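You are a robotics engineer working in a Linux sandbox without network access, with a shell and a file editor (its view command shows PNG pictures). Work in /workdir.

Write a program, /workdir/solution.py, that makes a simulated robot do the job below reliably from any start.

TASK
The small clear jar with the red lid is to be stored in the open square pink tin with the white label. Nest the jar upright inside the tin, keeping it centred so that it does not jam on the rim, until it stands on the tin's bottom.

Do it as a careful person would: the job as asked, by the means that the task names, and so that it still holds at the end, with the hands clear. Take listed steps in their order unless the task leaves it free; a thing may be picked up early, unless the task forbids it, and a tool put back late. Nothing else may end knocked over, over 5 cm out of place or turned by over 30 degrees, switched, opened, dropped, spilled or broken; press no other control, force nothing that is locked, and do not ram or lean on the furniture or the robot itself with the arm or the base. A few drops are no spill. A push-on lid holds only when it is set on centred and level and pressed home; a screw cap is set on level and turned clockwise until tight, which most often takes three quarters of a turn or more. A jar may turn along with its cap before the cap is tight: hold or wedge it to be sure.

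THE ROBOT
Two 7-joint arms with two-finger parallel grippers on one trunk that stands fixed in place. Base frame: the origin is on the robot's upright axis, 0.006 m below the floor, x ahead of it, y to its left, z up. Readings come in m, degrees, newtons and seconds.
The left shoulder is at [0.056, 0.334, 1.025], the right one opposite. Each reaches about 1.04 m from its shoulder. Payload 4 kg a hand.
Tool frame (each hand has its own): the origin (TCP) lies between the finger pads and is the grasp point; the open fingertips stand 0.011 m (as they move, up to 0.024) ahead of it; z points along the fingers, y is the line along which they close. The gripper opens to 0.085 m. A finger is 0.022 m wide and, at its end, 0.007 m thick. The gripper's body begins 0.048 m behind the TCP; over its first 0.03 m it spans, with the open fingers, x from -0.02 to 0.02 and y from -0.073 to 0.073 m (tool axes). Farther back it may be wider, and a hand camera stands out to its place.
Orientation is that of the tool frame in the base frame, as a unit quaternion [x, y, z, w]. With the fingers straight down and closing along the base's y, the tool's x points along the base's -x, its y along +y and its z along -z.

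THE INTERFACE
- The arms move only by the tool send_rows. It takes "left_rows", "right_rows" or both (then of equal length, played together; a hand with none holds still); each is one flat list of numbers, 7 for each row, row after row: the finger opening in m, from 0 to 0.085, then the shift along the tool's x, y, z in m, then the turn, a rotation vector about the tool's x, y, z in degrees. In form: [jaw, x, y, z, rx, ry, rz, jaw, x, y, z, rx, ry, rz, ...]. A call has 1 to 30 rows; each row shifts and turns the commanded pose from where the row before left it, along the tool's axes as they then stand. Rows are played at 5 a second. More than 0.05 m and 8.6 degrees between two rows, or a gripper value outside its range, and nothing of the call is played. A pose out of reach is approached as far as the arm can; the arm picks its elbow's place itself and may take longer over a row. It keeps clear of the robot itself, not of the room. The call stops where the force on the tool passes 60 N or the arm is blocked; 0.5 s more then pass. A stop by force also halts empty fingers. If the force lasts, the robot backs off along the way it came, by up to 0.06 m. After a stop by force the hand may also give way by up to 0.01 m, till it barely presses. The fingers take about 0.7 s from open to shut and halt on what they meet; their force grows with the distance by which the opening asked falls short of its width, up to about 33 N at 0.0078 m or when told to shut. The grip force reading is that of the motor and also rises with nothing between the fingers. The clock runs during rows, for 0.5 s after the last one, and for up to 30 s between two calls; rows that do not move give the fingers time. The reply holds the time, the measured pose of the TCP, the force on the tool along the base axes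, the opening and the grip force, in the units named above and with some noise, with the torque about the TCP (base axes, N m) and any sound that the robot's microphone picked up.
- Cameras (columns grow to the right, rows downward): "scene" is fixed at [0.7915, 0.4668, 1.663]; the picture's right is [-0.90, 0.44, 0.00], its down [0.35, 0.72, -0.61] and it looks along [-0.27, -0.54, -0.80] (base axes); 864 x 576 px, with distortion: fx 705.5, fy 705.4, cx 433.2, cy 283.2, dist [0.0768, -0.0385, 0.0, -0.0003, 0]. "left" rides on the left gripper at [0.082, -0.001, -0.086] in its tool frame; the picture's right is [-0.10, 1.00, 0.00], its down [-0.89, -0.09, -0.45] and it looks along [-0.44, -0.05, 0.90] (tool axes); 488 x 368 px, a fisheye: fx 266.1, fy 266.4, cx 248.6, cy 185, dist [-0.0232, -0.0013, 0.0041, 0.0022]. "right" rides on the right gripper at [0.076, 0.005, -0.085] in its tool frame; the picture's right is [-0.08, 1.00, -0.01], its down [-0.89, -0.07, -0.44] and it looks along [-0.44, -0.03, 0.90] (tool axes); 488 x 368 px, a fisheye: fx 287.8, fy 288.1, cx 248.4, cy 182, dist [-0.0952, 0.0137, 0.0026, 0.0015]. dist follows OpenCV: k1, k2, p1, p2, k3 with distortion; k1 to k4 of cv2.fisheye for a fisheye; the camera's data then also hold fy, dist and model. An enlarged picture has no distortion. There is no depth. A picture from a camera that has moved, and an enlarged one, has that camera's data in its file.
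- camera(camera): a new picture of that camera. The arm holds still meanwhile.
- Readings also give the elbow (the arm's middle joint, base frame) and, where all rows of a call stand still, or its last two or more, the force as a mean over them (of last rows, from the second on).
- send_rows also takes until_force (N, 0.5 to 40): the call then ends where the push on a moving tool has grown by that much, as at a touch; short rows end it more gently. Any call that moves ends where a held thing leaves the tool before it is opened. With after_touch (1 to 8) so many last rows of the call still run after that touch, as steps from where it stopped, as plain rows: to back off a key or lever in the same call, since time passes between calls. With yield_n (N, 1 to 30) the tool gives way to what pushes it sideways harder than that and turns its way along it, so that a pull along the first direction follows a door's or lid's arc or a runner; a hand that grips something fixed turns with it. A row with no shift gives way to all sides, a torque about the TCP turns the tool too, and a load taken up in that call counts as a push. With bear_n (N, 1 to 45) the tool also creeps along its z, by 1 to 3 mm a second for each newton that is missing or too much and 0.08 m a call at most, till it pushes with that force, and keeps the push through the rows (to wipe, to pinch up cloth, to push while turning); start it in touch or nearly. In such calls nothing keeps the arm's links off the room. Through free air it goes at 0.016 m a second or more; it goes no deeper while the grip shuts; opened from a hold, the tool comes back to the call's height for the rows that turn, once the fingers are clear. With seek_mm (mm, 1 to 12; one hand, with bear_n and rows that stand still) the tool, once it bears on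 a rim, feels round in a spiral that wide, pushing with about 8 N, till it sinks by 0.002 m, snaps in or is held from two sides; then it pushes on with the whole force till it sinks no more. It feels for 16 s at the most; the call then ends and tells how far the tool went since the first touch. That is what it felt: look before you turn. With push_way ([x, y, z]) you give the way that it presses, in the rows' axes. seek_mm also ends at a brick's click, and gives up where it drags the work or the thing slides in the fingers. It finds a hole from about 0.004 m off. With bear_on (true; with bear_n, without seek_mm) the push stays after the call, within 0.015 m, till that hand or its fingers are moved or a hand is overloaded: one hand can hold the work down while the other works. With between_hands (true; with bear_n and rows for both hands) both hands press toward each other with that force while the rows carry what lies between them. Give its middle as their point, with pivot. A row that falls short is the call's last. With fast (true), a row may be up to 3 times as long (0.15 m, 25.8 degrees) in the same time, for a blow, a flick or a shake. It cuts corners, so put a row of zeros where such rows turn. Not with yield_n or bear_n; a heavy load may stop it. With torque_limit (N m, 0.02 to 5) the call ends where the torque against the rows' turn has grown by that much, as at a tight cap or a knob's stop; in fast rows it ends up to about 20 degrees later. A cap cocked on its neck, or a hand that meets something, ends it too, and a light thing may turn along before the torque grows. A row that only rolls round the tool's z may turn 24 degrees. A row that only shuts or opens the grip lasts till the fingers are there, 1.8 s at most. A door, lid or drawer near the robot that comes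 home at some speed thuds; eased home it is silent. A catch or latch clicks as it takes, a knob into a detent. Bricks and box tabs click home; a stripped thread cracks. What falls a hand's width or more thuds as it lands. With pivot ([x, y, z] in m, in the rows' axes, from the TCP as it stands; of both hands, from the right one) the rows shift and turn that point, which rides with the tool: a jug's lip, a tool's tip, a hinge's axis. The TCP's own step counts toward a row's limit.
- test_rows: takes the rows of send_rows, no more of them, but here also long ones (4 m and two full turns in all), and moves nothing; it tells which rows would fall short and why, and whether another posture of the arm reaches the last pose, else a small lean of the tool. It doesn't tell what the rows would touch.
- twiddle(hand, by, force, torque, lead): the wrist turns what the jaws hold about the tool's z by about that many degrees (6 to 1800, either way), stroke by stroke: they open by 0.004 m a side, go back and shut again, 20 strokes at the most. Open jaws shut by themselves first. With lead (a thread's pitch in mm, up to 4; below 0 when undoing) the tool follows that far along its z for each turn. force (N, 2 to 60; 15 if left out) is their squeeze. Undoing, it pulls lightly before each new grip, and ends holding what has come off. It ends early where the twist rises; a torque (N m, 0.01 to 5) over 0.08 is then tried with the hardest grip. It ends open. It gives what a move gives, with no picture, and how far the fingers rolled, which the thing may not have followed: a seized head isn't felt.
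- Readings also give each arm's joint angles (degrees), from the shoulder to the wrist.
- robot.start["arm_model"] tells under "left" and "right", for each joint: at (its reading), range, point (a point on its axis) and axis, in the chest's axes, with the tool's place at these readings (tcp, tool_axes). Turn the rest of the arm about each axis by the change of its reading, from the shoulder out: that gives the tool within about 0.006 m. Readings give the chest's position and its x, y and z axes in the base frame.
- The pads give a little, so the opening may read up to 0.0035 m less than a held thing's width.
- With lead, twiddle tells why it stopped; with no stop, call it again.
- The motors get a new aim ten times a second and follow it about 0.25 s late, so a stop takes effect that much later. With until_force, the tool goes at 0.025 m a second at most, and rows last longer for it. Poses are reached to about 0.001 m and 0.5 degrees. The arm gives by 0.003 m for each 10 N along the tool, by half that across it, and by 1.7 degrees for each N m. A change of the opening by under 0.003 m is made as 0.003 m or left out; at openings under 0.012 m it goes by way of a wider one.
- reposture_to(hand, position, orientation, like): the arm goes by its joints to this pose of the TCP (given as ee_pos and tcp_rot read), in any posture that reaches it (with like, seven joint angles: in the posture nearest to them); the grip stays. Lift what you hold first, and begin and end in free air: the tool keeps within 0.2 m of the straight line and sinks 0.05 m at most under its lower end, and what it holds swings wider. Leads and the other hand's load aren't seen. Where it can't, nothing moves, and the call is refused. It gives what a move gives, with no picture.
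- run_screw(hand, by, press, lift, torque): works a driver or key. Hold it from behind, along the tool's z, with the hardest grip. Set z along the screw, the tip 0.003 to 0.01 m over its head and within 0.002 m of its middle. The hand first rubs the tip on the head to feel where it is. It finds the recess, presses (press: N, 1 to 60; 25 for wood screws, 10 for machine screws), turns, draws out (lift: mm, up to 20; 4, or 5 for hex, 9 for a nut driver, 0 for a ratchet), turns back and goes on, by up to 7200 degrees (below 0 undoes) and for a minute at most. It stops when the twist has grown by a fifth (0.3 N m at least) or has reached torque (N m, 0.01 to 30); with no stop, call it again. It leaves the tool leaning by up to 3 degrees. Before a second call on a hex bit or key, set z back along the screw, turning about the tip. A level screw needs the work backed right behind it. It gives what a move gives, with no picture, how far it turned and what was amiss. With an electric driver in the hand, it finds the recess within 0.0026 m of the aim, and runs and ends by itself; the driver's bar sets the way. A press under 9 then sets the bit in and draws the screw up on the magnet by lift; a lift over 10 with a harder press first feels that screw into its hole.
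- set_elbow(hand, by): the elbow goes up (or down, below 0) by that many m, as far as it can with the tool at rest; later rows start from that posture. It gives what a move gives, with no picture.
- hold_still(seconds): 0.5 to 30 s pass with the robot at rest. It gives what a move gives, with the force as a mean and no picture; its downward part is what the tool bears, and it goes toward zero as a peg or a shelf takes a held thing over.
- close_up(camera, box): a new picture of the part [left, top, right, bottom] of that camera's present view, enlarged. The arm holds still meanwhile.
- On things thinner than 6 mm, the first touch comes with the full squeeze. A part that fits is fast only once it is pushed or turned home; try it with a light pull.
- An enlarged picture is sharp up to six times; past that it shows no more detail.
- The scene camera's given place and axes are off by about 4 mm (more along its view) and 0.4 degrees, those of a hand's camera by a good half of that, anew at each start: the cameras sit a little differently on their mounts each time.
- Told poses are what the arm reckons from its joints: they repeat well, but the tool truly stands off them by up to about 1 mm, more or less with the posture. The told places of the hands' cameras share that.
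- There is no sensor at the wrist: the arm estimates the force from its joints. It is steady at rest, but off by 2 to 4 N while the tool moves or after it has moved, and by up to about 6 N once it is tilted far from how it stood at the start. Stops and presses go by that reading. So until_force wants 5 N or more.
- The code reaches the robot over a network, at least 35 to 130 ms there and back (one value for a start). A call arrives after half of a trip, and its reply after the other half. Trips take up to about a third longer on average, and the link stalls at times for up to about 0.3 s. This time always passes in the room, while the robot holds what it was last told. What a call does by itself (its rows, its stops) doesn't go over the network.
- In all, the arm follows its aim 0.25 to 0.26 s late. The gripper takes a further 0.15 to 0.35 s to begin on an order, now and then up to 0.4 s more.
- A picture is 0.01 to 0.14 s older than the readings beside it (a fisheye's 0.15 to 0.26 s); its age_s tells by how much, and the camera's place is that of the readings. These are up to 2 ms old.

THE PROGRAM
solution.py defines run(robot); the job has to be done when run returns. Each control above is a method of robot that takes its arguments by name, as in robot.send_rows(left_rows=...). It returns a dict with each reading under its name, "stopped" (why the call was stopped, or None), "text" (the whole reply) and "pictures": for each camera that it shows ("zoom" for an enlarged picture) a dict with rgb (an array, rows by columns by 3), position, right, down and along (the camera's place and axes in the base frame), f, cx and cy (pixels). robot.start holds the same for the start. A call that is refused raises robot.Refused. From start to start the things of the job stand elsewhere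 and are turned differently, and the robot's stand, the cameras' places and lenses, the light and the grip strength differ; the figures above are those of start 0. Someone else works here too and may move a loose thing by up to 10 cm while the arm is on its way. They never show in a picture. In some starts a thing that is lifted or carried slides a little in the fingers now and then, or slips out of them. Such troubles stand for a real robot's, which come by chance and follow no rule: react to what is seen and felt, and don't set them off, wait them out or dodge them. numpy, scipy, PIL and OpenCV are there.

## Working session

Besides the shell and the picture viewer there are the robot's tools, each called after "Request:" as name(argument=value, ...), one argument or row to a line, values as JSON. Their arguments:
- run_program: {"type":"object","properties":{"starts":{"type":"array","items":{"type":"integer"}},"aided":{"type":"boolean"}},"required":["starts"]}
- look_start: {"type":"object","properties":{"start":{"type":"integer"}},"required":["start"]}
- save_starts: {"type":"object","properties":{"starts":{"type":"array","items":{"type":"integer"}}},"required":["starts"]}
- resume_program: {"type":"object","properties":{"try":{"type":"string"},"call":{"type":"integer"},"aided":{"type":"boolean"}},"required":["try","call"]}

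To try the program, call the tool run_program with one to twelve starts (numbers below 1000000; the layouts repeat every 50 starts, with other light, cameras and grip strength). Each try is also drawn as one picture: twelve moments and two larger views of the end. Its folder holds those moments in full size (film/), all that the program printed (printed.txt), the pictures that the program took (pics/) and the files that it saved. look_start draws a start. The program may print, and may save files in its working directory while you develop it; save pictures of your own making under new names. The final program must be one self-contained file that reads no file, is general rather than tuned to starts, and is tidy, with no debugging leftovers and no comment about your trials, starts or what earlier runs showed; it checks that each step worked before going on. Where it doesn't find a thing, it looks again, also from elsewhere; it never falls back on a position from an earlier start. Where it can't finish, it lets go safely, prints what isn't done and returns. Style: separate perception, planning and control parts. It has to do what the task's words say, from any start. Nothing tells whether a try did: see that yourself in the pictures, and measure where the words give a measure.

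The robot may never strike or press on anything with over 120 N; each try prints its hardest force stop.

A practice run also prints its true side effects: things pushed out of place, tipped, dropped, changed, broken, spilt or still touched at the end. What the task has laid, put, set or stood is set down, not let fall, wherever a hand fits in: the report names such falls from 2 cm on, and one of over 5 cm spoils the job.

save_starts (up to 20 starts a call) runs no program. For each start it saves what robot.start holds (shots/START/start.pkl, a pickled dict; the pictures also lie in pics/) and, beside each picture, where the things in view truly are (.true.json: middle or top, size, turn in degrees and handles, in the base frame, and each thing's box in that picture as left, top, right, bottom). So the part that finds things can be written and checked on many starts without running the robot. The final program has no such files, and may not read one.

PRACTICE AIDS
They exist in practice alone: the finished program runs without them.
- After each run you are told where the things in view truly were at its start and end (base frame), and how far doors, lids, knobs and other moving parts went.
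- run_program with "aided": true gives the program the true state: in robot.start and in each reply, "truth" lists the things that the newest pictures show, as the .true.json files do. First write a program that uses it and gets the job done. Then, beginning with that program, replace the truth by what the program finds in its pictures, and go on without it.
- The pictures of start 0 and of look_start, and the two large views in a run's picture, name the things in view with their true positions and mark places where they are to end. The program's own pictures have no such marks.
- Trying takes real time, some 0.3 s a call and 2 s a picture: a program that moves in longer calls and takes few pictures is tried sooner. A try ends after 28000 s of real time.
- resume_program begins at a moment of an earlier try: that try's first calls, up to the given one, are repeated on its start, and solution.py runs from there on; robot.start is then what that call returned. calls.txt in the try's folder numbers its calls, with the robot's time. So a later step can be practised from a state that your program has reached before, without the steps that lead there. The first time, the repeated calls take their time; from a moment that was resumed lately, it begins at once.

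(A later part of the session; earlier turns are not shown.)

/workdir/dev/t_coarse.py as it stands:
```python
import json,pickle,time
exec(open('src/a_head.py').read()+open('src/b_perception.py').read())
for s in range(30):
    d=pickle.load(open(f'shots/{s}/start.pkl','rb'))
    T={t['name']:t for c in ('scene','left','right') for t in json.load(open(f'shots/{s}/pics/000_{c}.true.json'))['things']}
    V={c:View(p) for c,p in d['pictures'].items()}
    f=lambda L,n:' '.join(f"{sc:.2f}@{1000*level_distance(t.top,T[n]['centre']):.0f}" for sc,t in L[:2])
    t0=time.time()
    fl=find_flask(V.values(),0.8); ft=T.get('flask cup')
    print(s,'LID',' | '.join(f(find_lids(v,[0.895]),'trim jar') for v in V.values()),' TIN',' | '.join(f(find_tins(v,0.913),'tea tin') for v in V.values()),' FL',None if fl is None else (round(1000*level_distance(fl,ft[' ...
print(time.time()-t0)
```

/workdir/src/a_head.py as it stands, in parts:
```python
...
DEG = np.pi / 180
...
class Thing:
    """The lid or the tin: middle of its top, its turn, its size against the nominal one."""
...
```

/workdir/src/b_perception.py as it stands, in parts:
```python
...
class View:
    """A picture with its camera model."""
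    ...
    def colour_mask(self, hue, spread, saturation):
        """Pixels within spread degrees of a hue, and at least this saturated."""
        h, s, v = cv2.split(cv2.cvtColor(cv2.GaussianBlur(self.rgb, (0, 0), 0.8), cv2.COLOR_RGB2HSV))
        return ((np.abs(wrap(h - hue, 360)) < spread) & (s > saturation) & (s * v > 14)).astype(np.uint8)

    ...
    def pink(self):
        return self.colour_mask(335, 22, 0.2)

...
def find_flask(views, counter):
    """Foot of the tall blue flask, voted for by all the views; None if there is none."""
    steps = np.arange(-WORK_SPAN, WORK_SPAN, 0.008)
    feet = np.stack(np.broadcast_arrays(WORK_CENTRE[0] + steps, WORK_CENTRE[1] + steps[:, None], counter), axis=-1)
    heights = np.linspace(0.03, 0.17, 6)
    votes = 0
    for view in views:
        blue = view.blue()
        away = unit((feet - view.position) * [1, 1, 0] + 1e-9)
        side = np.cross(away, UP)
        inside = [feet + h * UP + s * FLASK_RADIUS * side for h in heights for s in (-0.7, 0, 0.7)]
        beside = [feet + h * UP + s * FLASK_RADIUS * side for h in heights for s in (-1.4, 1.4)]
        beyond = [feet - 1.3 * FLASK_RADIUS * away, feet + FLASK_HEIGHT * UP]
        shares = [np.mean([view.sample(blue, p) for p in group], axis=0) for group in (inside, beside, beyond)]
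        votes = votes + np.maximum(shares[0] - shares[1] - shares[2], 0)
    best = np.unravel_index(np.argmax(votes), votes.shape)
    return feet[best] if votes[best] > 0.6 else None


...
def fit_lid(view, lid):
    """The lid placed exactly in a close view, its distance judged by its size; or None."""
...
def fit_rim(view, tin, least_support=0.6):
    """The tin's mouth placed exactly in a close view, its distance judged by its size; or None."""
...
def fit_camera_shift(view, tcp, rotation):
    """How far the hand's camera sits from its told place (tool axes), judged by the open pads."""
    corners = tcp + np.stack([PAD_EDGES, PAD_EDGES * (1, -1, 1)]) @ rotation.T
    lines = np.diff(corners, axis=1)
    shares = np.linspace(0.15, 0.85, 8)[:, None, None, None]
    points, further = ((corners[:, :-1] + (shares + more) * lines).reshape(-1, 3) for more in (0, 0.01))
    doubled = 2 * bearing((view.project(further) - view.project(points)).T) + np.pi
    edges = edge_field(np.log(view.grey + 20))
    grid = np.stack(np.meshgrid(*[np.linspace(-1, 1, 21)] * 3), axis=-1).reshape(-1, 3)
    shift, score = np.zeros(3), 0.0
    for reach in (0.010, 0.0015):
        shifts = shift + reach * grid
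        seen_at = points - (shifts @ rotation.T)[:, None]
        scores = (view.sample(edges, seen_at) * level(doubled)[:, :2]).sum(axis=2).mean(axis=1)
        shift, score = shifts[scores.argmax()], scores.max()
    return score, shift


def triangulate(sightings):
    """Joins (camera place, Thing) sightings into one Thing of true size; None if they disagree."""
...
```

```bash
cd /workdir && python3 - <<'E'
s=open('src/b_perception.py').read()
s=s.replace("np.linspace(-1, 1, 21)","np.linspace(-1, 1, 25)").replace("for reach in (0.010, 0.0015):\n        shifts","for reach in (0.012, 0.0015):\n        shifts")
s=s.replace("self.colour_mask(335, 22, 0.2)","self.colour_mask(342, 28, 0.17)")
s=s.replace("    best = np.unravel_index(np.argmax(votes), votes.shape)\n","    best = np.unravel_index(cv2.GaussianBlur(votes, (0, 0), 1.2).argmax(), votes.shape)\n")
open('src/b_perception.py','w').write(s)
E
python3 dev/t_coarse.py
cat > dev/t_tri.py <<'E'
import json,pickle,time
exec(open('src/a_head.py').read()+open('src/b_perception.py').read())
np.set_printoptions(precision=1,suppress=True)
for s in (0,18,15,14,3,19):
    L=pickle.load(open(f'runs/010_start{s}/log.pkl','rb')); h=L[0][1]
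    d=pickle.load(open(f'shots/{s}/start.pkl','rb'))
    sh=fit_camera_shift(View(d['pictures'][h]),np.array(d[h+'_ee_pos']),Rotation.from_quat(d[h+'_tcp_rot']).as_matrix())[1]
    S={}
    for tag,cam,r,st in L:
        T={t['name']:t for t in r['truth']}
        top=lambda n:np.array([*T[n]['centre'][:2],T[n]['foot_top_z'][1]])
        R=Rotation.from_quat(st[h+'_tcp_rot']).as_matrix(); v=View(r['pictures'][cam],R@sh)
        if cam=='zoom' and tag in('tin_far','tin_near'): S[tag]=(v.position,fit_rim(v,Thing(top('tea tin'),T['tea tin']['yaw']*DEG)),top('tea tin'))
        if cam=='zoom' and tag in('jar_far','jar_near'): S[tag]=(v.position,fit_lid(v,Thing(top('trim jar'))),top('trim jar'))
    for n in('tin','jar'):
        t=triangulate([S[n+'_far'][:2],S[n+'_near'][:2]]); N=S[n+'_near']
        print(s,n,'near',(N[1].top-N[2])*1000,'tri',t and ((t.top-N[2])*1000,round(t.scale,4)))
E
python3 dev/t_tri.py
python3 - <<'E'
import json,pickle,numpy as np
d=pickle.load(open('/workdir/shots/0/start.pkl','rb')); print(d['arm_model']); print([k for k in d])
for s in range(30):
    T={t['name']:t for c in ('scene','left','right') for t in json.load(open(f'/workdir/shots/{s}/pics/000_{c}.true.json'))['things']}
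    d=pickle.load(open(f'/workdir/shots/{s}/start.pkl','rb'))
    print(s,*[f"{n[:5]}{np.round(T[n]['centre'][:2],2)}" for n in T if n in('trim jar','tea tin','flask cup') or 'kettle' in n],'cam',np.round(d['pictures']['scene']['position'],2),np.round(d['left_ee_pos'],2),np.round(d['right_ee_pos'],2),d['left_joint angles'][6],d['right_joint angles'][6])
E
```

```text
0 LID 0.95@10 0.70@423 | 0.65@400 | 0.94@3  TIN 0.70@11 0.38@34 | 0.80@4 0.39@187 | 0.39@365 0.37@226  FL [0.93 0.16]
1 LID 0.95@6 0.56@270 | 0.87@187 0.82@31 | 0.65@166 0.55@21  TIN 0.78@4 0.58@430 | 0.64@21 0.37@322 | 0.79@15 0.48@352  FL 4
2 LID 0.96@10 | 0.93@2 | 0.95@3  TIN 0.67@8 0.42@33 | 0.80@4 0.33@470 | 0.48@536 0.43@208  FL 10
3 LID 0.95@9 0.63@443 | 0.93@3 | 0.94@1  TIN 0.82@7 0.53@240 | 0.41@253 0.39@44 | 0.50@73 0.34@65  FL [0.95 0.22]
4 LID 0.94@3 0.67@366 | 0.75@337 | 0.87@8  TIN 0.83@5 0.41@437 | 0.81@4 0.55@269 | 0.34@288 0.31@328  FL [0.95 0.06]
5 LID 0.94@19 | 0.94@1 0.78@476 | 0.93@4 0.83@439  TIN 0.80@16 | 0.78@5 0.52@243 | 0.77@4 0.44@495  FL 9
6 LID 0.96@8 | 0.73@401 | 0.94@5 0.62@389  TIN 0.87@7 | 0.35@626 0.33@632 | 0.83@16 0.38@44  FL [0.97 0.26]
7 LID 0.95@9 | 0.71@344 | 0.89@5 0.66@310  TIN 0.75@8 0.43@22 | 0.63@2 0.35@86 | 0.45@171 0.37@416  FL [0.84 0.21]
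8 LID 0.96@2 | 0.93@6 0.78@446 | 0.95@2  TIN 0.67@4 0.31@93 | 0.86@3 0.46@408 | 0.37@510 0.34@195  FL 1
9 LID 0.87@23 | 0.63@15 | 0.88@13  TIN 0.76@18 0.49@425 | 0.73@12 0.36@250 | 0.43@564 0.38@18  FL [0.93 0.24]
10 LID 0.92@6 | 0.86@14 0.69@397 | 0.89@5 0.61@395  TIN 0.86@5 0.44@113 | 0.87@11 0.40@335 | 0.45@518 0.42@198  FL 18
11 LID 0.95@8 |  | 0.89@5  TIN 0.72@5 0.40@456 | 0.86@6 0.40@230 | 0.38@263 0.34@338  FL [0.92 0.08]
12 LID 0.91@0 0.71@460 | 0.82@447 | 0.89@22  TIN 0.74@7 0.49@341 | 0.61@18 0.38@212 | 0.48@26 0.41@613  FL [0.94 0.22]
13 LID 0.95@12 0.67@397 | 0.84@407 0.83@405 | 0.85@3 0.63@341  TIN 0.78@16 0.52@380 | 0.79@9 0.37@326 | 0.42@65 0.39@544  FL [0.96 0.14]
14 LID 0.95@6 0.66@421 | 0.82@447 | 0.89@4  TIN 0.85@3 0.59@396 | 0.75@7 0.35@63 | 0.44@6 0.43@29  FL [0.95 0.23]
15 LID 0.88@10 | 0.84@20 | 0.81@12 0.69@419  TIN 0.84@14 0.40@693 | 0.40@100 0.36@63 | 0.47@500 0.37@224  FL 19
16 LID 0.94@2 0.60@357 | 0.92@3 0.60@324 | 0.89@7 0.58@293  TIN 0.82@9 0.40@92 | 0.62@10 0.41@65 | 0.36@462 0.35@380  FL [ 0.99 -0.04]
17 LID 0.96@7 | 0.65@400 0.62@20 | 0.91@14 0.67@397  TIN 0.83@9 | 0.70@22 0.32@206 | 0.38@665 0.36@317  FL [0.95 0.24]
18 LID 0.97@9 | 0.79@286 | 0.91@5 0.64@258  TIN 0.78@5 0.45@547 | 0.80@8 0.40@141 | 0.50@382 0.38@436  FL [0.99 0.18]
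19 LID 0.91@6 | 0.74@12 0.56@446 | 0.90@11 0.67@439  TIN 0.82@9 0.35@291 | 0.75@12 0.47@317 | 0.38@283 0.37@763  FL [0.87 0.12]
20 LID 0.91@6 | 0.79@390 | 0.85@13 0.56@367  TIN 0.76@6 0.49@305 | 0.72@9 0.34@200 | 0.33@683 0.33@777  FL [0.88 0.22]
21 LID 0.89@6 0.58@560 | 0.95@5 0.72@526 | 0.96@4 0.68@511  TIN 0.87@7 0.49@321 | 0.43@285 0.42@291 | 0.71@17 0.43@415  FL 4
22 LID 0.95@3 0.68@132 | 0.89@128 0.89@4 |   TIN 0.86@3 0.48@387 | 0.52@74 0.43@7 | 0.49@5 0.40@67  FL [0.97 0.22]
23 LID 0.93@10 0.57@307 | 0.88@8 0.65@255 | 0.91@9  TIN 0.77@9 0.65@384 | 0.75@5 0.46@201 | 0.39@7 0.31@308  FL 11
24 LID 0.94@3 | 0.84@10 0.80@439 | 0.87@10 0.75@419  TIN 0.66@4 0.31@29 | 0.73@7 0.38@467 | 0.69@15 0.42@408  FL 12
25 LID 0.96@0 | 0.94@3 0.71@462 | 0.95@2 0.71@426  TIN 0.78@2 0.47@52 | 0.69@2 0.47@319 | 0.75@2 0.43@268  FL 10
26 LID 0.95@7 | 0.63@359 | 0.82@300  TIN 0.85@10 0.40@43 | 0.74@8 | 0.42@4 0.33@171  FL [0.99 0.1 ]
27 LID 0.95@8 0.71@534 | 0.81@386 | 0.93@9 0.59@416  TIN 0.71@7 0.32@66 | 0.83@7 0.36@294 | 0.37@550 0.37@554  FL [0.85 0.13]
28 LID 0.94@2 0.64@525 | 0.79@422 | 0.87@16  TIN 0.76@5 0.36@488 | 0.69@16 0.33@263 | 0.79@13 0.39@522  FL [0.92 0.19]
29 LID 0.94@7 0.67@442 | 0.92@2 0.69@469 | 0.93@6 0.74@372  TIN 0.78@7 0.52@346 | 0.80@3 0.47@298 | 0.53@5 0.44@477  FL 4
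2.020627975463867
0 tin near [-0.7 -0.5 -1.3] tri (array([-0.8, -0.7, -0.2]), np.float64(0.9983))
0 jar near [-1.  -0.7 -0.3] tri (array([-1.1, -0.8,  0.2]), np.float64(0.9933))
18 tin near [-0.2 -0.9 -0.8] tri (array([-0.4, -0.8, -0.3]), np.float64(0.9995))
18 jar near [-0.8  0.3 -2.1] tri (array([-0.8,  0.9, -0.8]), np.float64(0.9915))
15 tin near [ 0.3 -1.5 -0.6] tri (array([ 0.2, -1.3, -0. ]), np.float64(0.9986))
15 jar near [-0.4 -0.7 -0.5] tri (array([-0.3,  0.1,  3.2]), np.float64(0.9837))
14 tin near [ 0.5  0.1 -1.1] tri (array([ 0.4, -0.2,  1. ]), np.float64(0.9928))
14 jar near [ 0.5 -0.3  1.2] tri (array([ 0.4, -0.6,  1.3]), np.float64(0.9929))
3 tin near [ 0.9 -0.1  0. ] tri None
3 jar near [-0.2 -0.2 -1.9] tri (array([ 0. , -0.6,  0.9]), np.float64(0.9877))
19 tin near [0.8 1.2 3.9] tri (array([0.5, 1.5, 3.4]), np.float64(0.9978))
19 jar near [0.7 1.  1.2] tri (array([0.9, 0.7, 1.6]), np.float64(0.9935))
{'left': {'at': [-42.97, 23.31, -88.2, 82.45, 23.54, 96.15, 137.71], 'range': [[-175.0, 175.0], [-126.0, 126.0], [-175.0, 175.0], [2.0, 145.0], [-175.0, 175.0], [-117.0, 117.0], [-175.0, 175.0]], 'point': [[0.06, 0.33, -0.1284], [0.0563, 0.3339, 0.0], [0.1129, 0.3953, 0.1932], [0.1697, 0.448, 0.3889], [0.3186, 0.3042, 0.414], [0.3963, 0.2331, 0.4255], [0.3965, 0.233, 0.2581]], 'axis': [[0.0, 0.0, -1.0], [-0.6816, 0.7317, 0.0], [0.2896, 0.2697, 0.9184], [0.6502, 0.6487, -0.3955], [0.7344, -0.67, 0.1084], [0.6739, 0.7389, 0.0016], [0.002, 0.0003, -1.0]], 'slides': [False, False, False, False, False, False, False], 'tcp': [0.3968, 0.233, 0.116], 'tool_axes': [[-1.0, 0.0014, -0.002], [0.0014, 1.0, 0.0003], [0.002, 0.0003, -1.0]]}, 'right': {'at': [36.75, 12.01, -2.9, 67.01, 0.64, 100.91, 140.59], 'range': [[-175.0, 175.0], [-126.0, 126.0], [-175.0, 175.0], [2.0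, 145.0], [-175.0, 175.0], [-117.0, 117.0], [-175.0, 175.0]], 'point': [[0.06, -0.33, -0.1284], [0.0632, -0.3343, 0.0], [0.1021, -0.3132, 0.2058], [0.1331, -0.2821, 0.4116], [0.287, -0.1472, 0.4514], [0.3672, -0.0809, 0.4717], [0.3673, -0.0807, 0.3042]], 'axis': [[0.0, 0.0, 1.0], [-0.5983, 0.8013, 0.0], [-0.1667, -0.1244, -0.9781], [-0.6372, 0.7707, 0.0105], [-0.7578, -0.624, -0.1907], [-0.6356, 0.7721, -0.0004], [-0.0014, -0.0006, 1.0]], 'slides': [False, False, False, False, False, False, False], 'tcp': [0.3675, -0.0806, 0.1622], 'tool_axes': [[-1.0, -0.0008, -0.0014], [-0.0008, 1.0, 0.0006], [0.0014, 0.0006, -1.0]]}}
['stopped', 'text', 't', 'left_ee_pos', 'left_tcp_rot', 'left_contact_force', 'left_moment', 'left_opening', 'left_grasp_force', 'left_joint angles', 'left_elbow', 'right_ee_pos', 'right_tcp_rot', 'right_contact_force', 'right_moment', 'right_opening', 'right_grasp_force', 'right_joint angles', 'right_elbow', 'chest position', 'chest axes', 'pictures', 'arm_model']
0 trim [0.71 0.14] tea t[ 0.8  -0.08] cam [0.79 0.47 1.66] [0.4  0.23 1.14] [ 0.37 -0.08  1.19] 137.7 140.6
1 trim [ 0.81 -0.04] tea t[ 0.66 -0.15] flask[0.86 0.19] cam [ 0.25 -0.41  1.66] [0.43 0.16 1.14] [ 0.32 -0.2   1.21] 146.4 141.0
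2 trim [0.58 0.18] tea t[ 0.76 -0.16] flask[0.74 0.12] cam [ 0.92 -0.49  1.53] [0.42 0.19 1.15] [ 0.44 -0.14  1.11] 154.4 144.8
3 trim [0.69 0.19] tea t[0.85 0.  ] cam [0.42 0.89 1.77] [0.39 0.24 1.14] [ 0.45 -0.11  1.11] 137.8 142.5
4 trim [0.78 0.07] tea t[ 0.72 -0.21] cam [0.9  0.43 1.58] [0.35 0.14 1.17] [ 0.43 -0.17  1.1 ] 146.4 144.1
5 trim [0.4  0.22] tea t[ 0.44 -0.2 ] flask[0.51 0.15] cam [ 0.71 -0.54  1.42] [0.29 0.23 1.23] [ 0.37 -0.07  1.19] 154.8 140.4
6 trim [0.73 0.27] tea t[0.87 0.02] cam [ 0.65 -0.51  1.5 ] [0.36 0.28 1.16] [ 0.38 -0.03  1.11] -155.6 136.3
7 trim [0.77 0.29] tea t[0.82 0.06] cam [ 0.68 -0.53  1.45] [0.38 0.26 1.19] [ 0.37 -0.06  1.17] 167.9 138.1
8 trim [0.54 0.11] tea t[ 0.7  -0.11] flask[0.74 0.06] cam [ 0.75 -0.39  1.62] [0.4  0.23 1.15] [ 0.43 -0.15  1.1 ] 149.5 147.9
9 trim [0.68 0.32] tea t[ 0.72 -0.13] cam [-0.11 -1.11  1.78] [0.39 0.24 1.17] [ 0.38 -0.03  1.1 ] 156.2 136.5
10 trim [0.57 0.15] tea t[ 0.8  -0.14] flask[0.62 0.28] cam [0.81 0.41 1.64] [0.39 0.24 1.15] [ 0.36 -0.1   1.2 ] 160.8 142.0
11 trim [0.77 0.19] tea t[ 0.75 -0.1 ] cam [ 0.56 -0.62  1.44] [0.42 0.19 1.13] [ 0.35 -0.13  1.16] 151.5 145.6
12 trim [0.72 0.24] tea t[ 0.74 -0.2 ] cam [0.72 0.6  1.57] [0.4  0.23 1.15] [ 0.36 -0.11  1.15] 160.5 143.3
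13 trim [0.84 0.18] tea t[ 0.72 -0.06] cam [0.57 0.62 1.61] [0.37 0.27 1.19] [ 0.36 -0.11  1.2 ] 168.9 144.4
14 trim [0.79 0.26] tea t[ 0.67 -0.06] cam [0.25 0.58 1.58] [0.38 0.26 1.15] [ 0.36 -0.1   1.15] 167.9 142.0
15 trim [0.53 0.12] tea t[ 0.82 -0.11] flask[0.67 0.35] cam [0.48 0.5  1.62] [0.39 0.24 1.17] [ 0.35 -0.15  1.18] 155.3 148.0
16 trim [0.85 0.04] tea t[ 0.77 -0.35] cam [1.13 0.31 1.55] [0.35 0.14 1.19] [ 0.33 -0.18  1.22] 145.6 151.4
17 trim [0.72 0.25] tea t[ 0.83 -0.03] cam [ 0.89 -0.37  1.6 ] [0.36 0.28 1.19] [ 0.37 -0.08  1.17] 171.1 140.3
18 trim [0.86 0.25] tea t[ 0.81 -0.1 ] cam [ 0.61 -0.48  1.7 ] [0.34 0.17 1.18] [ 0.37 -0.07  1.14] 150.1 140.4
19 trim [0.68 0.16] tea t[ 0.8  -0.13] cam [0.74 0.55 1.59] [0.34 0.16 1.2 ] [ 0.44 -0.14  1.12] 148.6 145.2
20 trim [0.78 0.28] tea t[ 0.8  -0.14] cam [ 0.43 -0.84  1.8 ] [0.32 0.19 1.2 ] [ 0.37 -0.07  1.16] 151.9 140.0
21 trim [0.36 0.16] tea t[ 0.49 -0.16] flask[0.52 0.09] cam [0.83 0.46 1.92] [0.34 0.16 1.18] [ 0.36 -0.11  1.2 ] 148.7 143.8
22 trim [0.89 0.11] tea t[0.68 0.06] cam [0.11 0.88 1.64] [0.42 0.19 1.1 ] [ 0.36 -0.12  1.16] 153.4 145.1
23 trim [0.75 0.06] tea t[ 0.61 -0.03] flask[0.84 0.11] cam [ 0.33 -0.56  1.43] [0.43 0.17 1.1 ] [ 0.35 -0.13  1.16] 147.5 145.4
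24 trim [0.48 0.12] tea t[ 0.5  -0.12] flask[0.65 0.22] cam [0.64 0.59 1.4 ] [0.31 0.21 1.22] [ 0.44 -0.13  1.13] 151.1 144.2
25 trim [0.49 0.09] tea t[ 0.55 -0.09] flask[0.65 0.01] cam [ 0.64 -0.42  1.57] [0.42 0.18 1.15] [ 0.35 -0.14  1.19] 153.8 147.2
26 trim [0.84 0.15] tea t[ 0.68 -0.2 ] cam [0.67 0.85 1.72] [0.3  0.58 1.19] [ 0.34 -0.16  1.16] -130.9 147.3
27 trim [0.7 0.2] tea t[ 0.75 -0.03] cam [ 0.74 -0.81  1.63] [0.4  0.23 1.16] [ 0.46 -0.06  1.1 ] 151.9 141.1
28 trim [0.83 0.16] tea t[ 0.66 -0.22] cam [ 0.15 -0.95  2.23] [0.42 0.19 1.16] [ 0.35 -0.14  1.16] 153.4 144.6
29 trim [0.57 0.13] tea t[ 0.61 -0.14] flask[ 0.77 -0.01] cam [0.98 0.73 1.7 ] [0.39 0.24 1.14] [ 0.42 -0.18  1.16] 163.0 151.1
```

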